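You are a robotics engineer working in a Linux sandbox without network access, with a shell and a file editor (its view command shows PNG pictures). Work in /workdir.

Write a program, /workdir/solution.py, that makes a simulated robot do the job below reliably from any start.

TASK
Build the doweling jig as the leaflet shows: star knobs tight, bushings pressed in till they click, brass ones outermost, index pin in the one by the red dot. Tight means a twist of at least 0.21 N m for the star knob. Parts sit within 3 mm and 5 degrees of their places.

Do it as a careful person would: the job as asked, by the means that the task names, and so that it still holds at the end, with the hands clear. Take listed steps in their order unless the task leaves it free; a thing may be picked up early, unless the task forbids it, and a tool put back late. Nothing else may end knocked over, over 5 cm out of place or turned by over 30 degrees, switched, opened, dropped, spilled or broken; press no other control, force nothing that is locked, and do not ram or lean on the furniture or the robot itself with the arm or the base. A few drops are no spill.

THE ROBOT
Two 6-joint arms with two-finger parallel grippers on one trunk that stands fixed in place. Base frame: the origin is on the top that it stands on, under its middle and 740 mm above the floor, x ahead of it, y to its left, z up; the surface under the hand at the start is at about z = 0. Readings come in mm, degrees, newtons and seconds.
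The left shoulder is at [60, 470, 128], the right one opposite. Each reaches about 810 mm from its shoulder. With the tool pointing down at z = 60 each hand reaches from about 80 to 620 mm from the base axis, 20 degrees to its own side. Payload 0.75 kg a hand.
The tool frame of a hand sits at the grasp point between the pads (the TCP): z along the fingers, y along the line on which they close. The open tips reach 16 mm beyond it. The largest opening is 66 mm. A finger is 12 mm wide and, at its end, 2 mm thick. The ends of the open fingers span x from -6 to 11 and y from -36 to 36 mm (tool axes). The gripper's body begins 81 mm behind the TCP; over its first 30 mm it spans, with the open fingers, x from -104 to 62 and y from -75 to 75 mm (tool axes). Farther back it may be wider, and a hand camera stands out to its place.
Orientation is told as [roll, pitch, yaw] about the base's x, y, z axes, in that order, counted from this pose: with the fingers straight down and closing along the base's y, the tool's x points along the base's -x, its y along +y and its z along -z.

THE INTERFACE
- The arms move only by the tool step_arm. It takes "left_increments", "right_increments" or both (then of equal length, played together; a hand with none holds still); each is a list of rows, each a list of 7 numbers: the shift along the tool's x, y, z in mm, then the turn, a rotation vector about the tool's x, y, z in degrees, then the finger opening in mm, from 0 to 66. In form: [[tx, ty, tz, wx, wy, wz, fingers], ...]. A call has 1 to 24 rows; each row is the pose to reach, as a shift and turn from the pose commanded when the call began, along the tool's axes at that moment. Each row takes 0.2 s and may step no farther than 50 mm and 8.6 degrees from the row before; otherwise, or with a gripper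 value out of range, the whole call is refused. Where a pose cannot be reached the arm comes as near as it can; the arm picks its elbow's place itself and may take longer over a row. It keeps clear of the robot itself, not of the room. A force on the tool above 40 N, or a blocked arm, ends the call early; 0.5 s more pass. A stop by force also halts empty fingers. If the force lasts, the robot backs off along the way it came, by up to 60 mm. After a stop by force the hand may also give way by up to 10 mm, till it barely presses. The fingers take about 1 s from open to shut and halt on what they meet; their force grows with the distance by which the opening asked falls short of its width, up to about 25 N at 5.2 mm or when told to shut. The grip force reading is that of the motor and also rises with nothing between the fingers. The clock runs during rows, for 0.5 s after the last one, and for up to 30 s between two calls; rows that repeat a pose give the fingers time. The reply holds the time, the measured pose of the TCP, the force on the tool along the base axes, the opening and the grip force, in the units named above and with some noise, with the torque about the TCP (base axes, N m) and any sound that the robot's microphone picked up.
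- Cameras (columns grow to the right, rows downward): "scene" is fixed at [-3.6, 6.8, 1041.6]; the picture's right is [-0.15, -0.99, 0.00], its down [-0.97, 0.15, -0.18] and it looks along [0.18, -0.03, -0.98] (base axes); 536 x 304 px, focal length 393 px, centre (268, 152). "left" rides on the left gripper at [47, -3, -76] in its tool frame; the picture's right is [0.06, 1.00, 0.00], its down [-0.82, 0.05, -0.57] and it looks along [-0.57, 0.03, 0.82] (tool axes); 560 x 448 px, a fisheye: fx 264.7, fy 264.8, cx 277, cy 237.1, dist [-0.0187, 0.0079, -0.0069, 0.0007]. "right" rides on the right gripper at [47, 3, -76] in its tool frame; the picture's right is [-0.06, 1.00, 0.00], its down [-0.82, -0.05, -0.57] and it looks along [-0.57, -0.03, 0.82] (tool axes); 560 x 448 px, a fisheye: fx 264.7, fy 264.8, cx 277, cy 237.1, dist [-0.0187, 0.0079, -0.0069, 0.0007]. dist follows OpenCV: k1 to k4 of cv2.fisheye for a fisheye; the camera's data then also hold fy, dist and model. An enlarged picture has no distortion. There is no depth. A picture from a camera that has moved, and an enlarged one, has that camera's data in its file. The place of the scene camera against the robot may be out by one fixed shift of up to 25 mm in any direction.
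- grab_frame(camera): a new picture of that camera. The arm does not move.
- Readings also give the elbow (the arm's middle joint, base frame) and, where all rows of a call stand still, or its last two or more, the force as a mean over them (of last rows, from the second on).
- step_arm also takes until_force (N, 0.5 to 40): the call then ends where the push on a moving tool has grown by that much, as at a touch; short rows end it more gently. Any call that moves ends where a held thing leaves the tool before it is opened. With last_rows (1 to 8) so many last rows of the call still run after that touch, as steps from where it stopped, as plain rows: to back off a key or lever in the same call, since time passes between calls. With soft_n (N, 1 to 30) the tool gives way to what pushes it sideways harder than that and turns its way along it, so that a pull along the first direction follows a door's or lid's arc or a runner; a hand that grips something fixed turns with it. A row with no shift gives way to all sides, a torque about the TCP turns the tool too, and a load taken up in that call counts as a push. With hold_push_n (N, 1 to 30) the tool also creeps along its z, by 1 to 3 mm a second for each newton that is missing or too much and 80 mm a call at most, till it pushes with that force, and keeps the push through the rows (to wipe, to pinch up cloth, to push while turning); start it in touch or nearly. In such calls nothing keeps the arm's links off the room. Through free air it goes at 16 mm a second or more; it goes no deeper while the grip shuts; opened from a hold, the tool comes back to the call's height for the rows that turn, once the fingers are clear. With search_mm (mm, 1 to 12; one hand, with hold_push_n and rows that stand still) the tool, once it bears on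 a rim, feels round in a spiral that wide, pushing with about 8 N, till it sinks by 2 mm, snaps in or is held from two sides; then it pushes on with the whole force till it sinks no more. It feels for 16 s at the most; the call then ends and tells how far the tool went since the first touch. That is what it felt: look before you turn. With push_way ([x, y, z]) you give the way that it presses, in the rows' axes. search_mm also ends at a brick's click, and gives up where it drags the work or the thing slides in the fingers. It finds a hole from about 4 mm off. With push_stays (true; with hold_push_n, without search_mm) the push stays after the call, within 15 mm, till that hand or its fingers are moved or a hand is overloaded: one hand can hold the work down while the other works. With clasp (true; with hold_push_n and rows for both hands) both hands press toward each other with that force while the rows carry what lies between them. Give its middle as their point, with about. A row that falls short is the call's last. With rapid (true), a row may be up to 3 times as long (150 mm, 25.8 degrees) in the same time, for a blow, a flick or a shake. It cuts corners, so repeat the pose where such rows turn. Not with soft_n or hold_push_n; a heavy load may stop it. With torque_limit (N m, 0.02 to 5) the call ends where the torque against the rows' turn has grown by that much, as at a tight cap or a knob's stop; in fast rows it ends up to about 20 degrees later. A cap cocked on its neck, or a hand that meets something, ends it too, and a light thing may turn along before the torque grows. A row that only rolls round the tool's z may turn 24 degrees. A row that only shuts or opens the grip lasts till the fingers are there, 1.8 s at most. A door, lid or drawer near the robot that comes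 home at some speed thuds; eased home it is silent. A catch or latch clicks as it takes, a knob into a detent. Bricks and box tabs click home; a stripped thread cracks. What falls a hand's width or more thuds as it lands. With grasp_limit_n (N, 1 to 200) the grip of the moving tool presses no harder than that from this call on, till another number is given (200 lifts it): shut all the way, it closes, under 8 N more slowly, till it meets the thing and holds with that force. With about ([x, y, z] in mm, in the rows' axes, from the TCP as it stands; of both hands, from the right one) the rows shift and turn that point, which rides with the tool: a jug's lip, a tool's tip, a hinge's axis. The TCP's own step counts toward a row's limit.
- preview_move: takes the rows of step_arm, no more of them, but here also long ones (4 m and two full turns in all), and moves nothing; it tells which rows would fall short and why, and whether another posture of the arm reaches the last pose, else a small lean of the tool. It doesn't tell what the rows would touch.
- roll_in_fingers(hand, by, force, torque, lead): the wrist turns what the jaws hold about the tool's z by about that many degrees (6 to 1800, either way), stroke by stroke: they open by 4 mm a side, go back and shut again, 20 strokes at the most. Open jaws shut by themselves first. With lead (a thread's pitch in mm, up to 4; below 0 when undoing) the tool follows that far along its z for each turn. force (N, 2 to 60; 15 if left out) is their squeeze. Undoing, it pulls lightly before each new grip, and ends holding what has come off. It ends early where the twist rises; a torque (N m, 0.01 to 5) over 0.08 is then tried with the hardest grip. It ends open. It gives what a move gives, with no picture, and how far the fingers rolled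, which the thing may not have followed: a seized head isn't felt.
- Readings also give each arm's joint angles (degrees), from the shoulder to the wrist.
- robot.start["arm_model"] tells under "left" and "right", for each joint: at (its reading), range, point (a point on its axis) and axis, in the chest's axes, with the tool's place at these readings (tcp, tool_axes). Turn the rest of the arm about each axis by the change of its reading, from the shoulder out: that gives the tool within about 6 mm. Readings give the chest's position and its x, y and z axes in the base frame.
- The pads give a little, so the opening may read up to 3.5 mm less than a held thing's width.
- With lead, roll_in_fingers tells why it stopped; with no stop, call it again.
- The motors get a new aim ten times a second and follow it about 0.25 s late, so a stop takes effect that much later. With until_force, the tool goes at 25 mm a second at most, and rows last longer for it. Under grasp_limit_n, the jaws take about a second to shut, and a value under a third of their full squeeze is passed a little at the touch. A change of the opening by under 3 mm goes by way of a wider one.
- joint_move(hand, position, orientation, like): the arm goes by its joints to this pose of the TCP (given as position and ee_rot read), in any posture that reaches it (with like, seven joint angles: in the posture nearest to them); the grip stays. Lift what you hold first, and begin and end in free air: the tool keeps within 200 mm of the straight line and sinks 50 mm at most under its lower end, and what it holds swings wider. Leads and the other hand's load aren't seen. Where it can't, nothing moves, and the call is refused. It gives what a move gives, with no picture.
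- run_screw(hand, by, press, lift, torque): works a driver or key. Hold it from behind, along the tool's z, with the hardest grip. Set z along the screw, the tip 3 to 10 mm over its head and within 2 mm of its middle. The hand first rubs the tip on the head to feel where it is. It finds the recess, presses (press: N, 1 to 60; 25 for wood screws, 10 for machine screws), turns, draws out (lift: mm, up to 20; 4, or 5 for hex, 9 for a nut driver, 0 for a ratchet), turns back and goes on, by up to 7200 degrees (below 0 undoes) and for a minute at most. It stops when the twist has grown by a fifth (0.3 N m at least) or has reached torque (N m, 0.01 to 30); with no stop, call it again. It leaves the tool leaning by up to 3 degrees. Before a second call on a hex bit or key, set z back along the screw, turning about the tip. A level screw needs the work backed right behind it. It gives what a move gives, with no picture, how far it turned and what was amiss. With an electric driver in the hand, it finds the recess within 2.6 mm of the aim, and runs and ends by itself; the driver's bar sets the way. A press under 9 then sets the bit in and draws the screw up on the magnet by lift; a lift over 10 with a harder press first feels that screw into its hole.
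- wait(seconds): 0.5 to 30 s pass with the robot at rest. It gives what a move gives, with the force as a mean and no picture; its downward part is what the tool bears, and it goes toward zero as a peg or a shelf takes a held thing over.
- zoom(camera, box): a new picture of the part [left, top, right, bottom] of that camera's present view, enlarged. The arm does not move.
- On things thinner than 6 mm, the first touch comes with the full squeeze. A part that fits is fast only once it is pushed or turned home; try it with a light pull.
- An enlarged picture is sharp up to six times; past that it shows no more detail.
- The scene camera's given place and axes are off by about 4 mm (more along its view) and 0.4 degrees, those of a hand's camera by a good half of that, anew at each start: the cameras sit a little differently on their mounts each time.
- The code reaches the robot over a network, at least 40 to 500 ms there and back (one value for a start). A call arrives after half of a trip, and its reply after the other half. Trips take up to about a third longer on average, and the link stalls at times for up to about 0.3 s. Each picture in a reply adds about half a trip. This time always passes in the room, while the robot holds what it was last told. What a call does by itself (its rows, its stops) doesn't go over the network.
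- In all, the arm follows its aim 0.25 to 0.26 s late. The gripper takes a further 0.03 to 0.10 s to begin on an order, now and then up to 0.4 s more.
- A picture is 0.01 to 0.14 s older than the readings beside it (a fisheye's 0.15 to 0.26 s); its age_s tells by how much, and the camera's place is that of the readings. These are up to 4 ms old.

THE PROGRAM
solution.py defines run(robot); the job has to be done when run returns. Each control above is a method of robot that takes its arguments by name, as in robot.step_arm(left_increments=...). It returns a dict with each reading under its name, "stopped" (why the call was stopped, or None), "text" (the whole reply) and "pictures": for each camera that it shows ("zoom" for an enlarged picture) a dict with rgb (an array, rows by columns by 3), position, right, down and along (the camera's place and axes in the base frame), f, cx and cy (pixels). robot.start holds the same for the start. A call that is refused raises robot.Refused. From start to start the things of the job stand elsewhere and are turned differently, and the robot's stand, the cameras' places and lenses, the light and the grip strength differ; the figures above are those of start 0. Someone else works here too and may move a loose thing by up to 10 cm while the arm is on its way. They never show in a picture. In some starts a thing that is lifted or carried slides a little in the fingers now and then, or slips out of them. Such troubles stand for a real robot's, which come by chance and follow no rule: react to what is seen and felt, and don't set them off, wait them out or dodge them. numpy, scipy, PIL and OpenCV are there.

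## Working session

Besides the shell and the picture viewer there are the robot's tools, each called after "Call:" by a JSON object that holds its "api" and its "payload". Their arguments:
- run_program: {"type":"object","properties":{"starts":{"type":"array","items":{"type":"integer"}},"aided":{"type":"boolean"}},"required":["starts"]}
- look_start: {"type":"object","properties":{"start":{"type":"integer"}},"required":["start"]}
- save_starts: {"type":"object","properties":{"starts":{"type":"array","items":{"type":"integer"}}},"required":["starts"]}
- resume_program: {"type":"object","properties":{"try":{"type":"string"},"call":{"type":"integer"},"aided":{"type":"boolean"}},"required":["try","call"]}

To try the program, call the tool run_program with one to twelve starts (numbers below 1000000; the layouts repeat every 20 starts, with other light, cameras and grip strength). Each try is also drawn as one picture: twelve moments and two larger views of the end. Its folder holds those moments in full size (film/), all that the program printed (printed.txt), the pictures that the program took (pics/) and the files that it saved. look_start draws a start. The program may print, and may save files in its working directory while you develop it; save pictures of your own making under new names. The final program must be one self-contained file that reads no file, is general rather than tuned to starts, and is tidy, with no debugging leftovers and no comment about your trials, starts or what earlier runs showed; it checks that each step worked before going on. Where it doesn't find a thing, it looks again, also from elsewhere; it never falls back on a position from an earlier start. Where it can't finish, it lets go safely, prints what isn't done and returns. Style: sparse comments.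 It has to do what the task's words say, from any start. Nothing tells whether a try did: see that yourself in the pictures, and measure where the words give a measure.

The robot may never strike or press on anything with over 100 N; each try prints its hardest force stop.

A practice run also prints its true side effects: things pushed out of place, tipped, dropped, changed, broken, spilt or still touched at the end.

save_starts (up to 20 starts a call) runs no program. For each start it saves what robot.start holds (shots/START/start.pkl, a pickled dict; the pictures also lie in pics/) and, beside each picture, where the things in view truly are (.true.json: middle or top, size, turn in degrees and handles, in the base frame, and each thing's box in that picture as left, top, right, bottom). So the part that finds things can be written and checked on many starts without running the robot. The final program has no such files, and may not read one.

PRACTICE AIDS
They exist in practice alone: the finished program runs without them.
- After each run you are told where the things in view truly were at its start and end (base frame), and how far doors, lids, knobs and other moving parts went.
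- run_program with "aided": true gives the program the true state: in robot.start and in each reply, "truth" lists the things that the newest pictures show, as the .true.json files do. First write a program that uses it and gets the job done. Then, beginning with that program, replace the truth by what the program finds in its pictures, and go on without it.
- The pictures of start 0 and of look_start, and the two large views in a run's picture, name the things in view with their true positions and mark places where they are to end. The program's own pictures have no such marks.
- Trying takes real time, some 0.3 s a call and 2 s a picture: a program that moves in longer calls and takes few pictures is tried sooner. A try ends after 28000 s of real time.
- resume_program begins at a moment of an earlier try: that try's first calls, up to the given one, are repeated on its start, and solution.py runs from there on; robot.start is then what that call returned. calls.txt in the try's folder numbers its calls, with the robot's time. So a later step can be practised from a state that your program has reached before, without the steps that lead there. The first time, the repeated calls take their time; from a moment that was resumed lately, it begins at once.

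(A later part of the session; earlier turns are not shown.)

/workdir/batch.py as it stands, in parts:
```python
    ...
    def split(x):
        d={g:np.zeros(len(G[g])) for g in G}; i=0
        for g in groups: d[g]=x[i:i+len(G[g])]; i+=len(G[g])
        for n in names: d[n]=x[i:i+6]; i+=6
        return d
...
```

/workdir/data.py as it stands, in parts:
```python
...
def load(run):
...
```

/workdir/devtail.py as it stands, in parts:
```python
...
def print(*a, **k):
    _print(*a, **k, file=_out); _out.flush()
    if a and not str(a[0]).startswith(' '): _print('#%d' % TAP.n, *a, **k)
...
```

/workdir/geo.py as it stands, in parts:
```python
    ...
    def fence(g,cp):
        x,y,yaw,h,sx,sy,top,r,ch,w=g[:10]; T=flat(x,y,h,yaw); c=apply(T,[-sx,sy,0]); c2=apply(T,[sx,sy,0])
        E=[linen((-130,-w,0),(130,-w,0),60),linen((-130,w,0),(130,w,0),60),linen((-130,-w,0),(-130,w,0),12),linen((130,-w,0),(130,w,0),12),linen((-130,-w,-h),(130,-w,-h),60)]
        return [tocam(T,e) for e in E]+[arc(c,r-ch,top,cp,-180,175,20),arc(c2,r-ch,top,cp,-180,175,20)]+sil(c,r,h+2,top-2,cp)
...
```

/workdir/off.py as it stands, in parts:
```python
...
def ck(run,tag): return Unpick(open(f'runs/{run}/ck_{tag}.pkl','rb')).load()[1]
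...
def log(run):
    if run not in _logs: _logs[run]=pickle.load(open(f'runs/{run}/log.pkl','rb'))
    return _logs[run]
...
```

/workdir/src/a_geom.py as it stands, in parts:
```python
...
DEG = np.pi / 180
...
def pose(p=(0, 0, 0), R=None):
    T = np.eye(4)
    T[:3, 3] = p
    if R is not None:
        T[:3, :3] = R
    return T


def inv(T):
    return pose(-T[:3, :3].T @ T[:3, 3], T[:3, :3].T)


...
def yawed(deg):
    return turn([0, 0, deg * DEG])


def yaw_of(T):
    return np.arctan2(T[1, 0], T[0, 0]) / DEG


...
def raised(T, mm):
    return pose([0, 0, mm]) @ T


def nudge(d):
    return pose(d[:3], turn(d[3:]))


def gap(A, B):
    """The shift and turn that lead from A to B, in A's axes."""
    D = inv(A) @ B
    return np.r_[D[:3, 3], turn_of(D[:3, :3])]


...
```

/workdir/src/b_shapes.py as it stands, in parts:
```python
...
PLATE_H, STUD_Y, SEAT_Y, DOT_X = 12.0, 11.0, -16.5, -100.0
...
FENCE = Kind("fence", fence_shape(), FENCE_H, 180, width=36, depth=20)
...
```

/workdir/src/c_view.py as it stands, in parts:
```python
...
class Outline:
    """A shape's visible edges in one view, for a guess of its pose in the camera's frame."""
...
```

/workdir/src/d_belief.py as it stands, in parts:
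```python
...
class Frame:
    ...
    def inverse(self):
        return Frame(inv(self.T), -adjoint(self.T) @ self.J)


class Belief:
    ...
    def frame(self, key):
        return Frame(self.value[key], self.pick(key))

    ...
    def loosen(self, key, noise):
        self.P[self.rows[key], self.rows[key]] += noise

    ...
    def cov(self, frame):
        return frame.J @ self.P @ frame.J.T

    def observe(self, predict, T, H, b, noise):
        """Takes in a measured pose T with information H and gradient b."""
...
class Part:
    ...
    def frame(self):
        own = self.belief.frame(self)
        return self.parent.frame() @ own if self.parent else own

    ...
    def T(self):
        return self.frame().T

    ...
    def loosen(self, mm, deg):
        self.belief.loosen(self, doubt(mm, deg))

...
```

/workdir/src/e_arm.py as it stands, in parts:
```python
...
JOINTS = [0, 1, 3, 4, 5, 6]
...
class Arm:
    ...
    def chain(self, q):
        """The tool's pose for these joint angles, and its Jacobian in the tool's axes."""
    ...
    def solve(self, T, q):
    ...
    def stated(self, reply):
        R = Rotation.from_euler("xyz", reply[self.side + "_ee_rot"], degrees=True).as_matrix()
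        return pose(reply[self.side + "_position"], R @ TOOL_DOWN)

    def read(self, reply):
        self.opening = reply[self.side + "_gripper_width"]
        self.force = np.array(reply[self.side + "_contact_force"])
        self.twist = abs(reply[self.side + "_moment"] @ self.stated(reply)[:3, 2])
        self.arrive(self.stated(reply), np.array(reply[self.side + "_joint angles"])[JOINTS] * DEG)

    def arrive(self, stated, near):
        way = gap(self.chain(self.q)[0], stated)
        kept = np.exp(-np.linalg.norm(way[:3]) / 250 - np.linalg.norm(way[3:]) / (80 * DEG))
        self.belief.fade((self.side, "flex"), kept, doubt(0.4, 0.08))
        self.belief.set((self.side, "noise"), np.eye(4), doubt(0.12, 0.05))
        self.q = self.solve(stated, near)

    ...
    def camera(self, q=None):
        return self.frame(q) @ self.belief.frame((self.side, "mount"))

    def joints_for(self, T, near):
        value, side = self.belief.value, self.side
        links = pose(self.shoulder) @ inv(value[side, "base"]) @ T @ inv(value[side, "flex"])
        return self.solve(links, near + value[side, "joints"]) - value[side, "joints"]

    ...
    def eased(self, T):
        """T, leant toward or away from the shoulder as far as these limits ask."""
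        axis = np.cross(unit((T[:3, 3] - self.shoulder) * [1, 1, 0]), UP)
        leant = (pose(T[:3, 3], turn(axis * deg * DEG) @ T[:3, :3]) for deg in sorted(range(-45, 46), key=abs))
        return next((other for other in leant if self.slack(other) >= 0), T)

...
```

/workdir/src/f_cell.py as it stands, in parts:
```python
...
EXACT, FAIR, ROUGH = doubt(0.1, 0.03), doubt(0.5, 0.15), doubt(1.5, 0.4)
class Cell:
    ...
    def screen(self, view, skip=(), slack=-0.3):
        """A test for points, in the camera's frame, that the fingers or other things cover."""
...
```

View /workdir/view/a.png

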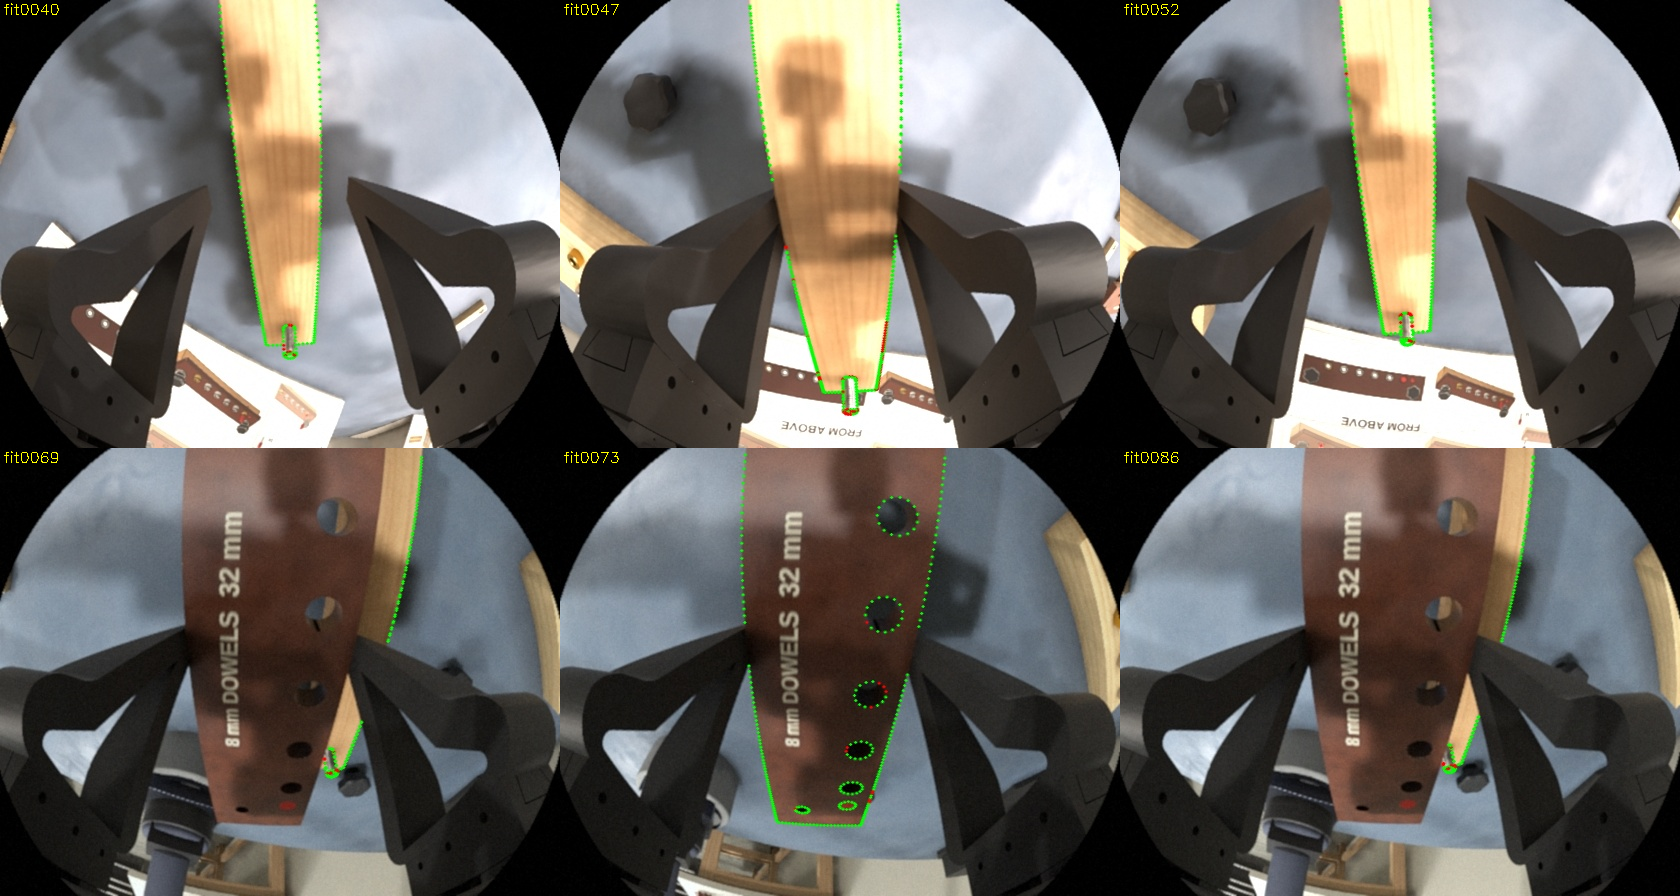

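```bash
cd /workdir && cat > jl.py <<'E'
import pickle,sys,numpy as np
np.set_printoptions(suppress=True,linewidth=200,precision=2)
run,a,b=sys.argv[1],int(sys.argv[2]),int(sys.argv[3]); base=int(sys.argv[4]) if sys.argv[4:] else 0
L=pickle.load(open(f'runs/{run}/log.pkl','rb')); prev={}
for i,(n,k,e) in enumerate(L):
    i+=base
    if 'left_position' not in e: continue
    if a<=i<=b and n=='step_arm':
        s='left' if 'left_increments' in k else 'right'; r=k[s+'_increments']
        q=np.array(e[s+'_joint angles'])[[0,1,3,4,5,6]]
        print(i,s[0],len(r),'cmd',np.array(r[-1]).round(1),'q',q,'p',e[s+'_position'],'F',e[s+'_contact_force'],'Mz',e[s+'_moment'][2],'w',e[s+'_gripper_width'],(e['stopped'] or '')[:40])
E
python jl.py 015_start41 71 97 | cut -c1-210; python jl.py 015_start47 78 88| cut -c1-210
```

```text
71 l 7 cmd [-2.2 63.6 -2.7 -1.1 -0.6  0.7  0. ] q [ 73.6  43.4  48.6   4.3  86.3 -84.7] p [203.1, -66.7, 95.6] F [-6.8, 19.2, -5.5] Mz 0.05 w 57.6 
72 l 6 cmd [-2.2 -1.7  1.  -1.8  0.1  0.2  0. ] q [ 73.7  43.2  52.3   4.1  82.6 -85. ] p [201.5, -66.2, 78.7] F [7.5, -25.9, -1.7] Mz -0.03 w 57.6 
74 l 3 cmd [ 2.6  0.2 -1.8 -0.4  0.  -0.6  0. ] q [ 73.7  42.9  52.7   4.   82.3 -84.7] p [201.8, -65.6, 79.3] F [2.9, -10.4, -7.8] Mz 0.03 w 57.6 
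75 l 5 cmd [ 0.  -0.2 -0.   0.1  0.  -0.   0. ] q [ 73.6  42.4  53.1   4.   82.4 -84.5] p [202.3, -64.0, 81.7] F [0.6, -3.0, -6.5] Mz 0.01 w 57.6 
76 l 5 cmd [-2.4  1.5 -0.  -0.4 -0.7  0.4  0. ] q [ 73.6  42.3  53.2   4.5  81.9 -84.9] p [201.3, -65.2, 82.0] F [-0.2, -1.4, -7.0] Mz -0.01 w 57.6 
77 l 5 cmd [-0.1  1.2 -0.  -0.3 -0.   0.   0. ] q [ 73.6  42.3  53.1   4.5  81.  -84.9] p [202.5, -68.9, 82.8] F [4.9, -15.0, -2.9] Mz -0.01 w 57.6 
78 l 3 cmd [ 0.2 -2.3 -0.   0.7  0.1 -0.   0. ] q [ 73.6  42.3  53.1   4.6  81.6 -84.9] p [201.9, -67.3, 83.4] F [6.3, -20.5, -2.3] Mz -0.02 w 57.6 
79 l 5 cmd [ 0.  -0.5 -0.   0.1  0.  -0.   0. ] q [ 73.6  42.2  53.5   4.5  81.3 -84.9] p [202.2, -66.2, 81.5] F [6.1, -22.9, -3.1] Mz 0.0 w 57.6 
80 l 5 cmd [ 2.1 -3.3 22.   2.3  0.2 -0.2  0. ] q [ 73.5  42.6  53.7   4.6  81.7 -84.9] p [201.2, -64.4, 76.6] F [-3.5, 10.6, 0.2] Mz 0.05 w 57.6 
81 l 23 cmd [ 0.4  2.1 -2.6 -0.8  0.1  0.1  0. ] q [ 73.5  42.8  53.4   4.6  81.3 -85.5] p [202.7, -66.2, 76.2] F [1.6, -5.3, 1.6] Mz 0.02 w 57.6 
82 l 23 cmd [-0.4 -1.5  2.2  0.5 -0.2 -0.3  0. ] q [ 73.5  43.   53.1   4.7  81.8 -85.1] p [202.3, -65.7, 75.9] F [-4.2, 12.0, -0.8] Mz -0.02 w 57.6 
84 l 7 cmd [ -4.4   2.6 -52.   -2.   -0.3   0.6   0. ] q [ 73.4  42.3  48.3   4.6  87.2 -84.9] p [202.6, -65.1, 107.4] F [1.4, -4.1, -8.6] Mz -0.01 w 57.6 
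85 l 6 cmd [  2.1 -62.9  12.    1.    0.9  -0.9   0. ] q [ 74.1  28.4  74.4   4.   75.5 -84.5] p [182.5, -8.2, 97.8] F [5.6, -18.5, -2.0] Mz -0.03 w 57.6 
88 l 7 cmd [-0.7 61.7 15.6  0.8 -0.8  0.7  0. ] q [ 73.7  42.1  50.3   4.4  85.1 -84.8] p [201.1, -65.6, 98.5] F [-6.1, 19.3, -5.2] Mz 0.01 w 57.6 
89 l 6 cmd [ 2.  -1.8 20.5  0.1 -0.  -0.3  0. ] q [ 73.6  42.7  52.6   4.4  82.3 -85.1] p [202.0, -66.1, 82.1] F [-0.7, -1.4, 2.5] Mz 0.0 w 57.6 
91 l 5 cmd [ 2.1 -0.  -0.   0.   0.6  0.1  0. ] q [ 73.4  42.7  53.2   4.1  81.9 -85.3] p [204.3, -64.5, 78.0] F [2.1, -5.4, 2.4] Mz -0.02 w 57.6 
92 l 5 cmd [-4.   1.4 -0.  -0.4 -1.1 -0.2  0. ] q [ 73.4  42.8  53.1   5.1  81.7 -85. ] p [200.9, -66.3, 78.3] F [-1.0, 1.2, 0.0] Mz -0.07 w 57.6 
93 l 5 cmd [ 1.4  0.4 -0.  -0.1  0.4  0.3  0. ] q [ 73.4  42.8  53.1   5.   81.9 -85.2] p [201.7, -65.7, 77.9] F [-5.0, 17.2, -1.9] Mz 0.02 w 57.6 
94 l 5 cmd [-0.   0.4 -0.  -0.1 -0.   0.   0. ] q [ 73.4  42.9  52.9   4.9  81.8 -85.2] p [201.9, -66.7, 78.5] F [-2.5, 7.8, -1.6] Mz 0.01 w 57.6 
95 l 4 cmd [ 0.9 -1.3  8.9  0.9  0.1 -0.1  0. ] q [ 73.4  42.9  53.2   4.9  81.  -85.2] p [202.4, -67.7, 76.4] F [-0.5, 2.5, 5.7] Mz -0.03 w 57.6 
96 l 23 cmd [-0.2  1.  -3.9 -0.6 -0.   0.1  0. ] q [ 73.4  43.1  52.8   4.9  81.2 -85.5] p [202.6, -68.9, 76.3] F [2.8, -11.2, 7.7] Mz -0.06 w 57.6 
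97 l 23 cmd [ 0.5 -2.4  2.6  0.8  0.1 -0.4  0. ] q [ 73.4  43.4  52.4   4.9  82.2 -85. ] p [202.1, -66.6, 76.1] F [-0.4, 2.2, 6.4] Mz -0.06 w 57.6 
78 l 7 cmd [ 5.3 58.7  3.2  0.4  0.1 -0.6  0. ] q [ 75.2  42.6  51.5  -1.   87.8 -77. ] p [201.3, -50.5, 87.7] F [-5.5, 19.1, -5.0] Mz 0.01 w 57.5 
79 l 6 cmd [ 0.1 -0.3  1.  -1.8 -0.5  0.1  0. ] q [ 74.9  42.5  53.6  -0.9  85.3 -77.5] p [203.3, -50.6, 77.2] F [4.4, -17.6, -0.4] Mz -0.02 w 57.5 
81 l 5 cmd [ 0.2 -1.1 -0.   0.3  0.1 -0.   0. ] q [ 74.9  42.5  54.2  -0.9  85.5 -77.5] p [202.4, -47.7, 74.6] F [2.1, -7.3, -3.5] Mz 0.01 w 57.5 
82 l 5 cmd [-1.1  1.8 -0.  -0.5 -0.3 -0.   0. ] q [ 74.9  42.4  54.3  -1.   84.5 -77.5] p [203.6, -50.6, 74.5] F [4.8, -19.5, -0.7] Mz 0.02 w 57.5 
83 l 5 cmd [-0.2 -1.3 -0.   0.4 -0.1 -0.   0. ] q [ 74.9  42.4  54.5  -0.8  84.6 -77.5] p [202.8, -49.8, 74.0] F [2.8, -7.2, -6.2] Mz -0.01 w 57.5 
84 l 5 cmd [-0.6  1.7 -0.  -0.5 -0.2 -0.   0. ] q [ 74.9  42.4  54.6  -0.6  84.6 -77.5] p [202.2, -49.6, 73.8] F [1.6, -7.5, -4.4] Mz -0.02 w 57.5 
85 l 5 cmd [-0.   0.2 -0.  -0.1 -0.   0.   0. ] q [ 74.9  42.3  54.9  -0.4  84.4 -77.5] p [201.0, -49.3, 72.4] F [1.5, -2.4, -6.3] Mz 0.0 w 57.5 
86 l 5 cmd [ 0.4 -2.5 24.1  2.5  0.5  0.   0. ] q [ 74.9  42.6  54.9  -0.4  84.  -77.6] p [201.5, -50.3, 69.7] F [-3.4, 14.1, 4.4] Mz 0.0 w 57.5 
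87 l 23 cmd [ 0.2  1.2 -2.  -0.6 -0.  -0.   0. ] q [ 74.9  42.9  54.4  -0.4  84.1 -77.7] p [201.8, -51.4, 69.6] F [0.4, -2.5, 7.9] Mz -0.02 w 57.5 
88 l 23 cmd [ 0.5 -1.9  2.5  0.7  0.2 -0.2  0. ] q [ 74.9  42.9  54.4  -0.3  84.2 -77.5] p [201.6, -51.1, 69.6] F [2.3, -9.8, 11.2] Mz 0.03 w 57.5 
```

```bash
cd /workdir && cat > tq.py <<'E'
exec(open('off.py').read())
def table(run):
    j=ck(run,0); L=log(run); out=[]
    cmd={a.side:a.stated(L[0][2]) for a in j.arms}; qc={a.side:a.q.copy() for a in j.arms}
    for i,(n,k,e) in enumerate(L):
        if n!='step_arm': continue
        a=j.left if 'left_increments' in k else j.right; s=a.side; r=np.array(k[s+'_increments'][-1])
        cmd[s]=cmd[s]@nudge(np.r_[r[:3],r[3:6]*DEG])
        q=a.solve(a.stated(e),np.array(e[s+'_joint angles'])[JOINTS]*DEG)
        if e['stopped']: cmd[s]=a.stated(e)
        c=a.solve(cmd[s],q); T,J=a.chain(q)
        tau=J[:3].T@(T[:3,:3].T@e[s+'_contact_force'])/1000+J[3:].T@(T[:3,:3].T@e[s+'_moment'])
        out.append((i,s,q/DEG,(c-q)/DEG,tau,e[s+'_gripper_width'],np.linalg.norm((T[:3,3]-a.shoulder)[:2]),e['t'],len(k[s+'_increments'])))
    return out
if __name__=='__main__':
    for i,s,q,lag,tau,w,reach,t,n in table(sys.argv[1]):
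        if int(sys.argv[2])<=i<=int(sys.argv[3]): print(i,s[0],'q',q,'lag',lag,'tau',tau,'%.0f'%reach)
E
python tq.py 015_start41 52 97
```

```text
53 r q [ 13.99 -21.32 113.68  -2.24  86.33  12.62] lag [-0.13 -0.14 -0.55 -0.53  0.09 -0.08] tau [0.18 1.03 2.47 0.25 0.5  0.  ] 251
54 l q [ -3.53 -21.23 147.95   8.47  54.52  87.13] lag [ 0.39  0.06 -0.11 -1.62  0.27  1.63] tau [ 0.31 -0.8  -1.36  0.19  0.14 -0.09] 186
56 l q [ -4.21 -18.26 151.     8.71  46.49  86.71] lag [ 0.15  0.15 -0.2  -1.5   0.18  1.25] tau [ 0.11 -0.8  -1.63  0.08 -0.17 -0.04] 188
57 l q [ -4.15 -18.23 151.07   8.87  46.3   86.65] lag [ 0.1   0.12 -0.26 -1.34  0.37  1.31] tau [-0.03 -0.31 -0.05 -0.16  0.42 -0.07] 188
58 l q [ -4.15 -18.05 151.07   8.87  46.4   86.73] lag [ 0.1  -0.06 -0.27 -1.26  0.26  1.23] tau [-0.17  0.22  1.07 -0.21  0.22 -0.02] 187
59 l q [ -4.17 -18.02 151.05   9.    46.47  86.82] lag [ 0.11 -0.09 -0.25 -1.29  0.19  1.14] tau [ 0.06 -0.1   0.58 -0.21  0.21 -0.09] 187
60 l q [ -4.51 -18.01 151.1    9.3   46.26  86.36] lag [ 0.46 -0.1  -0.29 -1.52  0.1   1.61] tau [ 0.09 -0.12  0.11 -0.1   0.21 -0.08] 188
61 l q [ -4.01 -18.01 151.13   9.02  46.14  87.25] lag [-0.04 -0.1  -0.32 -0.9   0.21  0.73] tau [-0.1   0.22 -0.94 -0.15 -0.99 -0.07] 188
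62 l q [ -4.35 -17.33 151.11   9.76  46.36  86.33] lag [ 0.27  0.47 -0.3  -1.61 -0.    1.62] tau [ 0.16 -0.13  0.45 -0.06  0.47 -0.05] 187
63 l q [ -4.36 -17.31 151.11   9.76  46.37  86.81] lag [ 0.28  0.5  -0.3  -1.47  0.07  1.14] tau [-0.03 -0.05  1.04 -0.11  0.46 -0.  ] 186
64 l q [ -4.28 -17.   151.08   9.64  46.4   86.83] lag [ 0.2   0.2  -0.27 -1.35  0.05  1.11] tau [-0.25 -0.53  0.24  0.    0.77  0.01] 186
65 l q [ -4.69 -22.27 147.7    9.24  55.09  87.87] lag [ 0.6  -0.75 -0.9  -1.53  0.45  1.56] tau [-0.2   1.44  1.26 -0.26 -0.86 -0.02] 187
67 l q [ 53.53 -11.33 126.48   6.4   61.99  25.5 ] lag [ 0.29  0.66 -0.96 -0.37  0.32  0.36] tau [ 0.07  1.16  2.61 -0.17  1.22  0.  ] 282
68 l q [ 74.09  28.8   74.4    3.88  75.87 -83.98] lag [-0.03  0.48 -0.34  0.31 -0.14 -0.54] tau [0.08 0.75 2.16 0.11 1.58 0.04] 492
71 l q [ 73.55  43.39  48.64   4.21  86.17 -84.78] lag [-0.19  0.2  -0.39  0.31 -0.1  -0.29] tau [0.85 3.39 5.62 0.25 3.77 0.03] 556
72 l q [ 73.73  43.26  52.12   4.11  82.65 -85.03] lag [-0.03 -1.95  0.5   0.15 -0.49 -0.06] tau [-0.32 -0.06 -5.28  0.19 -5.04  0.  ] 555
74 l q [ 73.73  42.99  52.49   3.99  82.43 -84.73] lag [-0.3  -2.09  0.58  0.24 -0.64  0.  ] tau [-0.11  3.52 -0.35  0.07 -2.37  0.02] 554
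75 l q [ 73.64  42.51  52.9    3.98  82.49 -84.52] lag [-0.2  -1.61  0.17  0.25 -0.64 -0.21] tau [ 0.1   3.56  1.4   0.08 -0.45  0.02] 553
76 l q [ 73.57  42.33  53.22   4.57  81.93 -84.96] lag [-0.13 -1.43 -0.15  0.31 -0.57 -0.31] tau [ 0.32  3.95  2.   -0.05 -0.06 -0.  ] 554
77 l q [ 73.56  42.33  53.11   4.57  80.93 -84.95] lag [-0.13 -1.42 -0.04  0.31  0.08 -0.32] tau [-0.49  1.14 -2.44 -0.13 -2.86  0.01] 558
78 l q [ 73.55  42.32  53.     4.61  81.55 -84.95] lag [-0.12 -1.41  0.07  0.26  0.12 -0.31] tau [-0.45  0.62 -3.84 -0.12 -3.95  0.  ] 556
79 l q [ 73.52  42.3   53.38   4.53  81.4  -85.01] lag [-0.09 -1.39 -0.32  0.34  0.42 -0.26] tau [-0.01  0.55 -4.52  0.07 -4.76 -0.01] 555
80 l q [ 73.53  42.74  53.5    4.62  81.73 -84.95] lag [-0.09  0.43 -0.38  0.25  0.05 -0.32] tau [ 0.32  0.53  2.59 -0.15  2.28  0.05] 553
81 l q [ 73.45  42.9   53.28   4.6   81.33 -85.53] lag [-0.   -0.07 -0.03  0.06 -0.18  0.18] tau [-0.12 -0.84 -1.44  0.03 -0.79  0.05] 555
82 l q [ 73.43  43.09  52.99   4.71  81.79 -85.15] lag [ 0.01 -0.09  0.39  0.15 -0.42  0.03] tau [ 0.56  0.89  2.95  0.04  2.32 -0.04] 554
84 l q [ 73.41  42.43  48.16   4.58  87.29 -84.91] lag [-0.03 -1.87 -0.26  0.31 -0.03 -0.17] tau [-0.15  4.37  1.47 -0.12 -1.1  -0.03] 554
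85 l q [ 74.04  28.48  74.33   4.02  75.57 -84.53] lag [ 0.24 -1.74  0.39  0.12 -0.3   0.37] tau [-0.38  0.69 -4.25  0.1  -3.56 -0.  ] 494
88 l q [ 73.66  42.23  50.22   4.36  85.14 -84.9 ] lag [-0.3   0.46 -0.78  0.58  0.26 -0.31] tau [ 0.53  3.19  5.6  -0.07  3.79 -0.02] 554
89 l q [ 73.59  42.66  52.59   4.37  82.26 -85.09] lag [-0.24  0.27  0.37  0.64 -0.48 -0.2 ] tau [ 0.57 -1.19 -0.78  0.18  0.    0.02] 555
91 l q [ 73.41  42.84  53.02   4.11  81.98 -85.29] lag [-0.06  0.09 -0.06  0.29 -0.14  0.01] tau [-0.32 -1.3  -1.75  0.09 -0.85  0.01] 554
92 l q [ 73.45  42.84  53.02   5.09  81.77 -85.05] lag [-0.1   0.09 -0.06  0.43 -0.41 -0.23] tau [ 0.44  0.36  0.62  0.04  0.58 -0.05] 555
93 l q [ 73.38  42.87  53.04   5.01  81.85 -85.21] lag [-0.04  0.07 -0.08  0.11 -0.56 -0.27] tau [0.22 2.04 4.79 0.07 3.68 0.03] 554
94 l q [ 73.4   42.94  52.8    4.99  81.82 -85.18] lag [-0.05 -0.01  0.17  0.13 -0.65 -0.31] tau [0.22 1.46 2.53 0.11 1.81 0.03] 555
95 l q [ 73.43  42.93  53.22   4.86  81.01 -85.17] lag [-0.08  0.94 -0.27  0.26  0.16 -0.32] tau [-0.06 -3.01 -1.14  0.22  0.49 -0.02] 556
96 l q [ 73.44  43.21  52.73   4.86  81.15 -85.54] lag [-0.09  0.19  0.34  0.21 -0.24  0.02] tau [ 0.15 -4.41 -4.55  0.1  -1.9  -0.03] 558
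97 l q [ 73.4   43.48  52.26   4.92  82.31 -84.98] lag [-0.05  0.13  0.92  0.11 -0.92 -0.18] tau [-0.04 -2.95 -0.96 -0.1   0.89 -0.02] 555
```

```bash
cd /workdir && cat > tq.py <<'E'
exec(open('off.py').read())
from scipy.optimize import least_squares
def table(run,side):
    j=ck(run,0); L=log(run); a=j.left if side=='left' else j.right; s=side
    cmd=a.stated(L[0][2]); rec=[]
    for i,(n,k,e) in enumerate(L):
        if n!='step_arm' or s+'_increments' not in k: continue
        r=np.array(k[s+'_increments'][-1]); cmd=cmd@nudge(np.r_[r[:3],r[3:6]*DEG])
        if e['stopped']: break
        q=a.solve(a.stated(e),np.array(e[s+'_joint angles'])[JOINTS]*DEG)
        rec.append((i,cmd,q,e,len(k[s+'_increments'])))
    C0=a.stated(L[0][2])
    def lags(d):
        D=C0@nudge(np.r_[d[:3],d[3:]*DEG])@inv(C0)
        return np.array([np.linalg.solve(a.chain(q)[1],gap(a.chain(q)[0],D@c)) for _,c,q,_,_ in rec])/DEG
    d=least_squares(lambda d:np.r_[lags(d)[:,[0,3,4,5]].ravel(),d*0.01],np.zeros(6),loss='soft_l1',f_scale=0.2).x
    return a,rec,d,lags(d)
if __name__=='__main__':
  for run in sys.argv[1].split(','):
    for side in ('left','right'):
        a,rec,d,lag=table(run,side)
        print(run,side,len(rec),'d',d,'mean',lag.mean(0),'sd',lag.std(0))
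        if sys.argv[2:] and side[0]==sys.argv[2]:
            for (i,c,q,e,n),l in zip(rec,lag):
                if int(sys.argv[3])<=i<=int(sys.argv[4]): print(i,n,'q',q/DEG,'lag',l,'%.0f'%np.linalg.norm((c[:3,3]-a.shoulder)[:2]))
E
python tq.py 015_start41 l 15 97; python tq.py 015_start45,015_start47,015_start49,015_start52,015_start56
```

```text
015_start41 left 81 d [  0.73   1.24 -10.     1.11  -0.57  -0.03] mean [ 0.01 -0.96 -0.53  0.03 -0.02  0.01] sd [0.13 0.97 0.45 0.18 0.32 0.25]
16 17 q [ 16.47 -19.54  98.08  -0.21 101.31 104.96] lag [ 0.12  0.06 -0.97  0.14  0.22  0.34] 254
18 17 q [ 71.58   1.12  77.83   4.18 100.41  70.55] lag [ 0.19 -0.26 -0.89 -0.01  0.25 -0.27] 364
20 11 q [31.31 -7.35 86.6   3.56 99.86 20.09] lag [-0.05 -0.11 -0.95 -0.1   0.27 -0.22] 322
22 16 q [ 59.88   6.96  69.1    4.41 103.17 -30.14] lag [ 0.14 -0.43 -0.53 -0.01 -0.01 -0.06] 391
24 16 q [ 89.29  -9.88  89.07   3.87  99.66 -80.07] lag [-0.06 -0.99 -0.41  0.07  0.05 -0.2 ] 306
26 9 q [  61.4   -10.65   89.42    4.39   99.98 -115.16] lag [-0.24 -0.09 -0.77  0.08 -0.05 -0.4 ] 306
28 9 q [ 71.93 -28.84 132.35   4.41  75.43 -85.78] lag [ 0.44 -0.29 -0.28  0.12 -0.41  0.57] 205
30 16 q [ 37.75 -30.54 127.14   4.6   82.35 -40.68] lag [ 0.01  0.09 -0.85  0.15  0.1   0.2 ] 204
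31 16 q [ 11.45 -18.98 112.36   4.89  86.03  11.99] lag [ 0.09 -0.19 -0.66 -0.05  0.08  0.4 ] 263
54 19 q [ -3.53 -21.23 147.95   8.47  54.52  87.13] lag [ 0.13 -0.24 -0.09 -0.22  0.17  0.55] 184
56 5 q [ -4.21 -18.26 151.     8.71  46.49  86.71] lag [ 0.02 -0.13 -0.18  0.1   0.08  0.04] 188
57 5 q [ -4.15 -18.23 151.07   8.87  46.3   86.65] lag [-0.04 -0.15 -0.25  0.26  0.27  0.1 ] 188
58 5 q [ -4.15 -18.05 151.07   8.87  46.4   86.73] lag [-0.04 -0.33 -0.26  0.34  0.17  0.03] 188
59 5 q [ -4.17 -18.02 151.05   9.    46.47  86.82] lag [-0.02 -0.37 -0.24  0.31  0.1  -0.06] 188
60 5 q [ -4.51 -18.01 151.1    9.3   46.26  86.36] lag [ 0.33 -0.38 -0.28  0.09  0.01  0.4 ] 189
61 5 q [ -4.01 -18.01 151.13   9.02  46.14  87.25] lag [-0.18 -0.38 -0.31  0.71  0.13 -0.49] 189
62 6 q [ -4.35 -17.33 151.11   9.76  46.36  86.33] lag [ 0.17  0.2  -0.29 -0.01 -0.09  0.42] 187
63 3 q [ -4.36 -17.31 151.11   9.76  46.37  86.81] lag [ 0.17  0.23 -0.29  0.14 -0.01 -0.07] 187
64 2 q [ -4.28 -17.   151.08   9.64  46.4   86.83] lag [ 0.1  -0.08 -0.26  0.25 -0.03 -0.09] 187
65 8 q [ -4.69 -22.27 147.7    9.24  55.09  87.87] lag [ 0.27 -1.1  -0.86 -0.11  0.4   0.47] 191
67 23 q [ 53.53 -11.33 126.48   6.4   61.99  25.5 ] lag [ 0.26 -0.23 -1.16 -0.13  0.2   0.25] 286
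68 23 q [ 74.09  28.8   74.4    3.88  75.87 -83.98] lag [ 0.03 -0.37 -0.83  0.05 -0.03 -0.39] 494
71 7 q [ 73.55  43.39  48.64   4.21  86.17 -84.78] lag [-0.15 -0.53 -1.18  0.08  0.18 -0.19] 557
72 6 q [ 73.73  43.26  52.12   4.11  82.65 -85.03] lag [ 0.02 -2.87  0.07 -0.09 -0.36  0.04] 556
74 3 q [ 73.73  42.99  52.49   3.99  82.43 -84.73] lag [-0.25 -3.02  0.18 -0.   -0.54  0.1 ] 556
75 5 q [ 73.64  42.51  52.9    3.98  82.49 -84.52] lag [-0.16 -2.51 -0.3   0.   -0.5  -0.1 ] 556
76 5 q [ 73.57  42.33  53.22   4.57  81.93 -84.96] lag [-0.09 -2.33 -0.63  0.06 -0.42 -0.2 ] 557
77 5 q [ 73.56  42.33  53.11   4.57  80.93 -84.95] lag [-0.08 -2.32 -0.52  0.06  0.22 -0.21] 558
78 3 q [ 73.55  42.32  53.     4.61  81.55 -84.95] lag [-0.07 -2.29 -0.42  0.02  0.25 -0.21] 556
79 5 q [ 73.52  42.3   53.38   4.53  81.4  -85.01] lag [-0.04 -2.3  -0.76  0.1   0.54 -0.16] 556
80 5 q [ 73.53  42.74  53.5    4.62  81.73 -84.95] lag [-0.05 -0.32 -1.11  0.01  0.31 -0.2 ] 554
81 23 q [ 73.45  42.9   53.28   4.6   81.33 -85.53] lag [ 0.03 -0.84 -0.74 -0.17  0.07  0.29] 556
82 23 q [ 73.43  43.09  52.99   4.71  81.79 -85.15] lag [ 0.05 -0.84 -0.35 -0.09 -0.17  0.14] 554
84 7 q [ 73.41  42.43  48.16   4.58  87.29 -84.91] lag [ 0.03 -2.84 -0.62  0.08  0.05 -0.09] 555
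85 6 q [ 74.04  28.48  74.33   4.02  75.57 -84.53] lag [ 0.3  -2.69  0.08 -0.11 -0.27  0.51] 494
88 7 q [ 73.66  42.23  50.22   4.36  85.14 -84.9 ] lag [-0.25 -0.28 -1.52  0.35  0.51 -0.21] 556
89 6 q [ 73.59  42.66  52.59   4.37  82.26 -85.09] lag [-0.21 -0.46 -0.39  0.4  -0.22 -0.09] 555
91 5 q [ 73.41  42.84  53.02   4.11  81.98 -85.29] lag [-0.03 -0.66 -0.79  0.06  0.11  0.11] 555
92 5 q [ 73.45  42.84  53.02   5.09  81.77 -85.05] lag [-0.07 -0.66 -0.79  0.19 -0.16 -0.12] 556
93 5 q [ 73.38  42.87  53.04   5.01  81.85 -85.21] lag [ 0.   -0.69 -0.81 -0.12 -0.31 -0.16] 557
94 5 q [ 73.4   42.94  52.8    4.99  81.82 -85.18] lag [-0.02 -0.76 -0.57 -0.11 -0.39 -0.19] 557
95 4 q [ 73.43  42.93  53.22   4.86  81.01 -85.17] lag [-0.05  0.21 -1.04  0.03  0.43 -0.21] 556
96 23 q [ 73.44  43.21  52.73   4.86  81.15 -85.54] lag [-0.06 -0.55 -0.42 -0.03  0.03  0.13] 557
97 23 q [ 73.4   43.48  52.26   4.92  82.31 -84.98] lag [-0.01 -0.6   0.15 -0.13 -0.65 -0.07] 555
015_start41 right 22 d [ 1.08 -0.93 -5.65 -0.71 -0.64  0.12] mean [-0.   -0.68 -0.39  0.01 -0.04  0.05] sd [0.19 0.7  0.48 0.12 0.25 0.27]
015_start45 left 83 d [ 0.57  0.35 -9.07  1.   -0.77 -0.05] mean [-0.   -0.48 -0.48 -0.01  0.   -0.02] sd [0.17 0.63 0.59 0.16 0.34 0.26]
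015_start45 right 76 d [-0.23  0.44 -6.6  -0.69 -0.78  0.08] mean [-0.   -0.58 -0.46 -0.   -0.03  0.03] sd [0.11 0.48 0.26 0.14 0.25 0.29]
015_start47 left 63 d [  0.22   0.28 -11.16   1.19  -0.68   0.01] mean [-0.   -1.13 -0.67  0.03 -0.01  0.01] sd [0.12 1.01 0.37 0.19 0.29 0.21]
015_start47 right 26 d [ 0.66  0.13 -4.28 -0.28 -0.82  0.04] mean [ 0.01 -0.6  -0.45  0.01 -0.    0.  ] sd [0.22 0.58 0.43 0.11 0.21 0.22]
015_start49 left 56 d [  0.64   0.83 -11.92   1.18  -0.83   0.  ] mean [-0.03 -0.82 -0.52  0.01 -0.04 -0.03] sd [0.25 1.04 0.61 0.13 0.4  0.27]
015_start49 right 17 d [ 0.81 -0.43 -4.24 -0.39 -0.64  0.11] mean [-0.   -0.31 -0.52  0.    0.04  0.05] sd [0.19 0.48 0.52 0.11 0.21 0.23]
015_start52 left 61 d [  0.61   0.59 -11.37   1.18  -0.82   0.03] mean [-0.01 -1.05 -0.54  0.01 -0.02 -0.01] sd [0.17 0.96 0.5  0.16 0.33 0.21]
015_start52 right 58 d [ 0.36 -0.09 -5.52 -0.67 -0.68 -0.06] mean [-0.   -0.51 -0.48 -0.   -0.01 -0.03] sd [0.15 0.51 0.37 0.14 0.23 0.24]
015_start56 left 55 d [-0.48 -0.94 -7.83  0.97 -0.77 -0.04] mean [-0.01 -0.52 -0.52  0.01 -0.06  0.  ] sd [0.19 0.63 0.41 0.15 0.41 0.26]
015_start56 right 13 d [ 0.65 -0.44 -6.62 -0.78 -0.7  -0.07] mean [ 0.01 -0.45 -0.4  -0.01 -0.    0.  ] sd [0.26 0.48 0.52 0.15 0.23 0.23]
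```

```bash
cd /workdir && python - <<'E'
exec(open('off.py').read())
for run,tags in (('015_start41',['38','52','82_r','127_r']),('015_start47',['43','59','88_r','117_r'])):
    for t in tags:
        j=ck(run,t); print(run,t,[(p.name[:6],p.T[:3,3].round(1).tolist(),round(yaw_of(p.T),1)) for p in (j.fence,j.block,j.knobs[0],j.washers[0])], np.sqrt(np.diag(j.belief.cov(j.left.frame().inverse()@j.fence.frame())))[:3])
E
ls runs/015_start41 | tr '\n' ' '; grep -n "truly" runs/015_start41/printed.txt | head -3 | cut -c1-200
```

```text
015_start41 38 [('fence', [224.9, 13.0, 30.0], np.float64(46.1)), ('bushin', [334.3, -273.3, 36.1], np.float64(71.1)), ('star k', [58.9, -150.8, 23.8], np.float64(-0.4)), ('washer', [139.7, 259.3, 26.2], np.float64(90.5))] [1.16 1.71 1.23]
015_start41 52 [('fence', [207.8, -48.8, 30.0], np.float64(20.2)), ('bushin', [334.6, -273.0, 36.1], np.float64(71.1)), ('star k', [59.2, -150.7, 23.8], np.float64(-0.3)), ('washer', [139.7, 259.6, 26.2], np.float64(90.5))] [2.02 1.47 1.39]
015_start41 82_r [('fence', [207.9, -49.0, 30.0], np.float64(20.2)), ('bushin', [335.1, -272.9, 36.1], np.float64(71.1)), ('star k', [59.7, -150.7, 23.8], np.float64(-0.4)), ('washer', [140.6, 259.6, 26.0], np.float64(90.4))] [1.31 1.11 0.73]
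015_start41 127_r [('fence', [207.1, -49.8, 30.0], np.float64(20.2)), ('bushin', [335.1, -273.0, 36.1], np.float64(71.1)), ('star k', [59.6, -150.8, 23.8], np.float64(-0.4)), ('washer', [140.6, 259.7, 26.0], np.float64(90.4))] [1.37 1.13 0.74]
015_start47 43 [('fence', [134.3, -12.9, 30.1], np.float64(96.6)), ('bushin', [272.7, -259.1, 36.2], np.float64(90.2)), ('star k', [152.9, -198.4, 23.6], np.float64(23.5)), ('washer', [192.3, 253.4, 25.9], np.float64(90.2))] [1.26 1.89 1.4 ]
015_start47 59 [('fence', [201.9, -40.3, 29.9], np.float64(30.0)), ('bushin', [272.8, -258.9, 36.2], np.float64(90.2)), ('star k', [152.8, -198.4, 23.6], np.float64(23.5)), ('washer', [192.3, 253.7, 25.9], np.float64(90.2))] [1.78 1.71 1.38]
015_start47 88_r [('fence', [202.1, -40.9, 29.9], np.float64(30.0)), ('bushin', [273.0, -259.2, 36.2], np.float64(90.2)), ('star k', [153.0, -198.8, 23.6], np.float64(23.5)), ('washer', [192.1, 254.6, 25.9], np.float64(90.1))] [1.29 1.1  0.69]
015_start47 117_r [('fence', [201.8, -42.3, 29.9], np.float64(30.0)), ('bushin', [273.0, -259.3, 36.3], np.float64(90.2)), ('star k', [153.0, -198.9, 23.6], np.float64(23.5)), ('washer', [192.1, 254.7, 25.9], np.float64(90.1))] [1.35 1.12 0.7 ]
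calls.txt ck_0.pkl ck_111_r.pkl ck_127_r.pkl ck_38.pkl ck_52.pkl ck_82_r.pkl ck_97_r.pkl detail.txt film film.png fit0003.jpg fit0005.jpg fit0007.jpg fit0009.jpg fit0011.jpg fit0013.jpg fit0017.jpg fit0019.jpg fit0021.jpg fit0023.jpg fit0025.jpg fit0027.jpg fit0029.jpg fit0033.jpg fit0034.jpg fit0036.jpg fit0038.jpg fit0040.jpg fit0045.jpg fit0047.jpg fit0052.jpg fit0055.jpg fit0066.jpg fit0069.jpg fit0070.jpg fit0073.jpg fit0086.jpg fit0087.jpg fit0090.jpg fit0101.jpg fit0102.jpg fit0105.jpg fit0115.jpg fit0116.jpg fit0119.jpg fit0131.jpg fit0132.jpg fit0135.jpg log.pkl pics printed.txt solution.py 
```

```bash
cd /workdir && cat > t3.py <<'E'
exec(open('off.py').read())
import copy
def sim(run,tag,views,held=True):
    j=ck(run,tag); arm=j.left; part=j.plate; seat=pose([0,-STUD_Y,PLATE_H])
    j.fence.loosen([2,2,0],[0,0,1])
    def goal(mm): return raised(j.fence.T@seat@inv(part.local),part.kind.entry+mm)
    def move(T):
        q=arm.joints_for(T,arm.q); arm.arrive(arm.chain(q)[0],q)
    side=np.sign(goal(0)[:3,1]@(arm.shoulder-j.fence.T[:3,3]))
    ns=[]
    for x,y,z,deg in views:
        T=goal(z); T=arm.eased(pose(T[:3,3]+x*T[:3,0]+y*side*T[:3,1],yawed(deg)@T[:3,:3])); move(T)
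        v=copy.copy(arm.fisheye); v.arm,v.q,v.opening=arm,arm.q,59
        g=arm.camera().inverse()@j.fence.frame()
        o=Outline(v,FENCE.shape,g.T,j.screen(v,[j.fence]+([] if held else [part])))
        H=o.J.T@o.J*min(1,60/len(o.J))/0.4**2*0.6; ns.append(len(o.J))
        j.belief.observe(lambda:arm.camera().inverse()@j.fence.frame(),g.T,H,np.zeros(6),EXACT)
    move(goal(5))
    return [np.sqrt(np.diag(j.belief.cov((part.frame()@pose([x,STUD_Y,-12])).inverse()@j.fence.frame()@pose([x,0,22]))))[:3] for x in (108,-108)],ns
for name,views,held in (('A',[(0,60,24,0)],1),('A75',[(0,80,24,0)],1),('B',[(90,80,15,0),(-70,80,15,0)],1),('B2',[(80,80,15,0),(-80,-80,15,0)],1),('C90',[(0,0,15,90)],1),('C90s',[(0,40,15,90)],1),('C90s-',[(0,-40,15,90)],1),('C+-45',[(0,0,15,45),(0,0,15,-45)],1),('C+-60',[(0,0,15,60),(0,0,15,-60)],1),('C+-90',[(0,0,15,90),(0,0,15,-90)],1),('D',[(0,0,10,0)],0),('D2',[(70,0,10,0),(-70,0,10,0)],0)):
    print(name,*sim('015_start41','82_r',views,held))
E
python t3.py
```

```text
A [array([0.92, 0.55, 0.73]), array([0.92, 0.5 , 0.69])] [73]
A75 [array([0.88, 0.64, 0.72]), array([0.88, 0.57, 0.67])] [76]
B [array([0.48, 0.5 , 0.57]), array([0.48, 0.47, 0.52])] [157, 62]
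B2 [array([0.6 , 0.52, 0.57]), array([0.6 , 0.52, 0.53])] [155, 56]
C90 [array([0.74, 0.72, 0.6 ]), array([0.74, 0.72, 0.58])] [254]
C90s [array([0.86, 0.74, 0.64]), array([0.86, 0.73, 0.62])] [93]
C90s- [array([0.74, 0.73, 0.59]), array([0.74, 0.73, 0.59])] [176]
C+-45 [array([0.48, 0.5 , 0.52]), array([0.48, 0.49, 0.49])] [72, 127]
C+-60 [array([0.51, 0.53, 0.54]), array([0.51, 0.55, 0.6 ])] [150, 126]
C+-90 [array([0.57, 0.59, 0.56]), array([0.57, 0.58, 0.55])] [254, 192]
D [array([0.62, 0.32, 0.48]), array([0.62, 0.3 , 0.44])] [170]
D2 [array([0.39, 0.42, 0.5 ]), array([0.39, 0.4 , 0.44])] [189, 139]
```

```bash
cd /workdir && grep -n "search_mm" exp*.py | cut -c1-220; grep -l -i "felt\|spiral\|first touch" runs/*/printed.txt | head -20; grep -h -i "first touch\|spiral" runs/*/printed.txt | cut -c1-330 | head -20
```

```text
(no output)
```

```bash
cd /workdir && sed -n '/step 1/,/#57/p' runs/015_start49/detail.txt | cut -c1-200; python jl.py 015_start49 40 57 | cut -c1-200; sed -n '/step 3/,$p' runs/015_start49/detail.txt | cut -c1-200
```

```text
 == step 1 lay_fence call 41 t 86
   site 8032 [234. -48.] 20 cost 51 low 63 high 134 left 559 right 535
  #44 match fence ok  q0.90 n186 s2 [-1.6 -0.5  0.3]
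  #50 match fence ok  q0.84 n217 s1 / q0.83 n217 s1 [-0.3 -0.6  0.3] grip [ 4.  -0.2 -4.5] tilt 0.9
  #52 match fence ok  q0.86 n217 s0 / q0.87 n217 s0 [-0.1  0.  -0. ] grip [ 3.9 -0.3 -4.5] tilt 1.0
  #57 match fence BAD q0.47 n190 s6 / q0.49 n187 s4 [0. 0. 0.]
40 r 5 cmd [41.  -6.1  2.5  0.4  0.2  2.2 66. ] q [ 81.6 -14.2 120.2  -1.8  75.1  -1.8] p [105.4, -205.0, 151.3] F [1.7, 10.1, 2.8] Mz -0.03 w 66.1 
42 r 17 cmd [ 186.9 -220.4  -58.1    0.5    2.6   81.3   66. ] q [ 13.8 -20.9 113.4  -2.3  88.5  11.7] p [299.9, -419.3, 217.3] F [-6.6, -1.2, -5.5] Mz 0.01 w 66.1 
43 l 17 cmd [  -7.  -419.8  147.     0.3    0.    63.7   52.8] q [62.1 42.9 56.4 -0.3 82.4 -2.2] p [312.4, -5.3, 59.0] F [1.2, -3.4, 4.2] Mz 0.02 w 52.8 
45 l 6 cmd [-2.6 -1.2 31.7 -0.1 -1.   0.2 52.8] q [62.1 43.9 60.7 -0.3 76.1 -2.6] p [312.7, -5.9, 27.7] F [3.0, -4.6, 4.9] Mz 0.01 w 52.8 
46 l 5 cmd [-1.7  0.1 -0.  -0.  -0.5 -0.  52.8] q [62.1 44.1 60.7 -0.2 75.9 -2.6] p [312.5, -6.0, 25.2] F [-3.9, 6.3, 1.9] Mz 0.02 w 52.8 
47 l 5 cmd [-0.5  0.  -0.  -0.  -0.2 -0.  52.8] q [62.1 44.3 60.7 -0.2 75.6 -2.6] p [312.6, -7.0, 23.9] F [-2.3, 3.2, 2.1] Mz -0.03 w 52.8 
48 l 2 cmd [0. 0. 0. 0. 0. 0. 0.] q [62.1 44.3 60.6 -0.1 75.5 -2.6] p [313.0, -7.8, 24.0] F [-6.9, 14.0, 0.0] Mz -0.01 w 35.3 
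49 l 6 cmd [ -4.8   0.4 -31.6  -0.1  -2.1  -0.    0. ] q [62.1 44.2 59.  -0.2 77.7 -2.6] p [313.5, -8.0, 33.5] F [1.1, -1.8, -9.2] Mz 0.04 w 35.3 
51 l 21 cmd [  5.4 -97.7 -13.    3.1   2.2  97.2   0. ] q [ 72.1  44.1  52.2   0.1  85.1 -89.5] p [226.7, -48.8, 69.1] F [0.4, -3.2, 1.9] Mz 0.02 w 35.3 
53 l 7 cmd [-0.8  1.6 39.7  0.1 -0.   0.1  0. ] q [ 72.   45.2  55.6  -0.1  79.5 -89.4] p [229.7, -51.6, 41.5] F [3.6, -10.7, 16.5] Mz 0.06 w 35.3 
54 l 10 cmd [ 0.1 -1.8 14.2  0.8  0.   0.   0. ] q [ 72.   45.1  55.8  -0.1  78.8 -89.1] p [230.6, -53.1, 41.0] F [3.7, -6.8, 25.3] Mz 0.19 w 35.7 
55 l 2 cmd [ 0.   0.   0.   0.   0.   0.  52.8] q [ 72.2  46.9  57.   -0.1  77.9 -89.5] p [226.3, -48.3, 17.9] F [1.7, -3.8, 4.1] Mz -0.01 w 52.4 
56 l 8 cmd [  1.7   1.7 -62.4  -2.3   0.3  -0.1  52.8] q [ 72.2  45.2  52.2  -0.2  84.9 -89.5] p [226.6, -48.2, 58.8] F [0.5, -1.7, -6.5] Mz 0.01 w 52.4 
 == step 3 fit_washer call 92 t 184
  #94 match washer ok  q0.84 n290 s7 / q0.84 n290 s5 [-0.4  1.2  1.2]
  #99 match washer ok  q0.87 n273 s1 / q0.87 n273 s0 [-0.8  0.3  0.4] grip [ 4.5 -0.1  8.9] tilt 0.3
  #101 match washer ok  q0.92 n261 s0 [-0.  -0.  -0.1] grip [ 4.5 -0.1  9. ] tilt 0.3
  #106 match washer ok  q0.85 n263 s3 / q0.85 n263 s3 [ 0.5 -0.5 -0.8]
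Trying again: the washer cannot be set in with this grip.
Trying again: no hand can take the washer to its place.
Trying again: no hand can take the washer to its place.
Trying again: no hand can take the washer to its place.
Stopped: no hand can take the washer to its place. Not done: washer, washer, star knob, star knob, steel bushing, steel bushing, steel bushing, steel bushing, brass bushing, brass bushing, index pin.
sim 225 s real 317 s cpu 25 s
```

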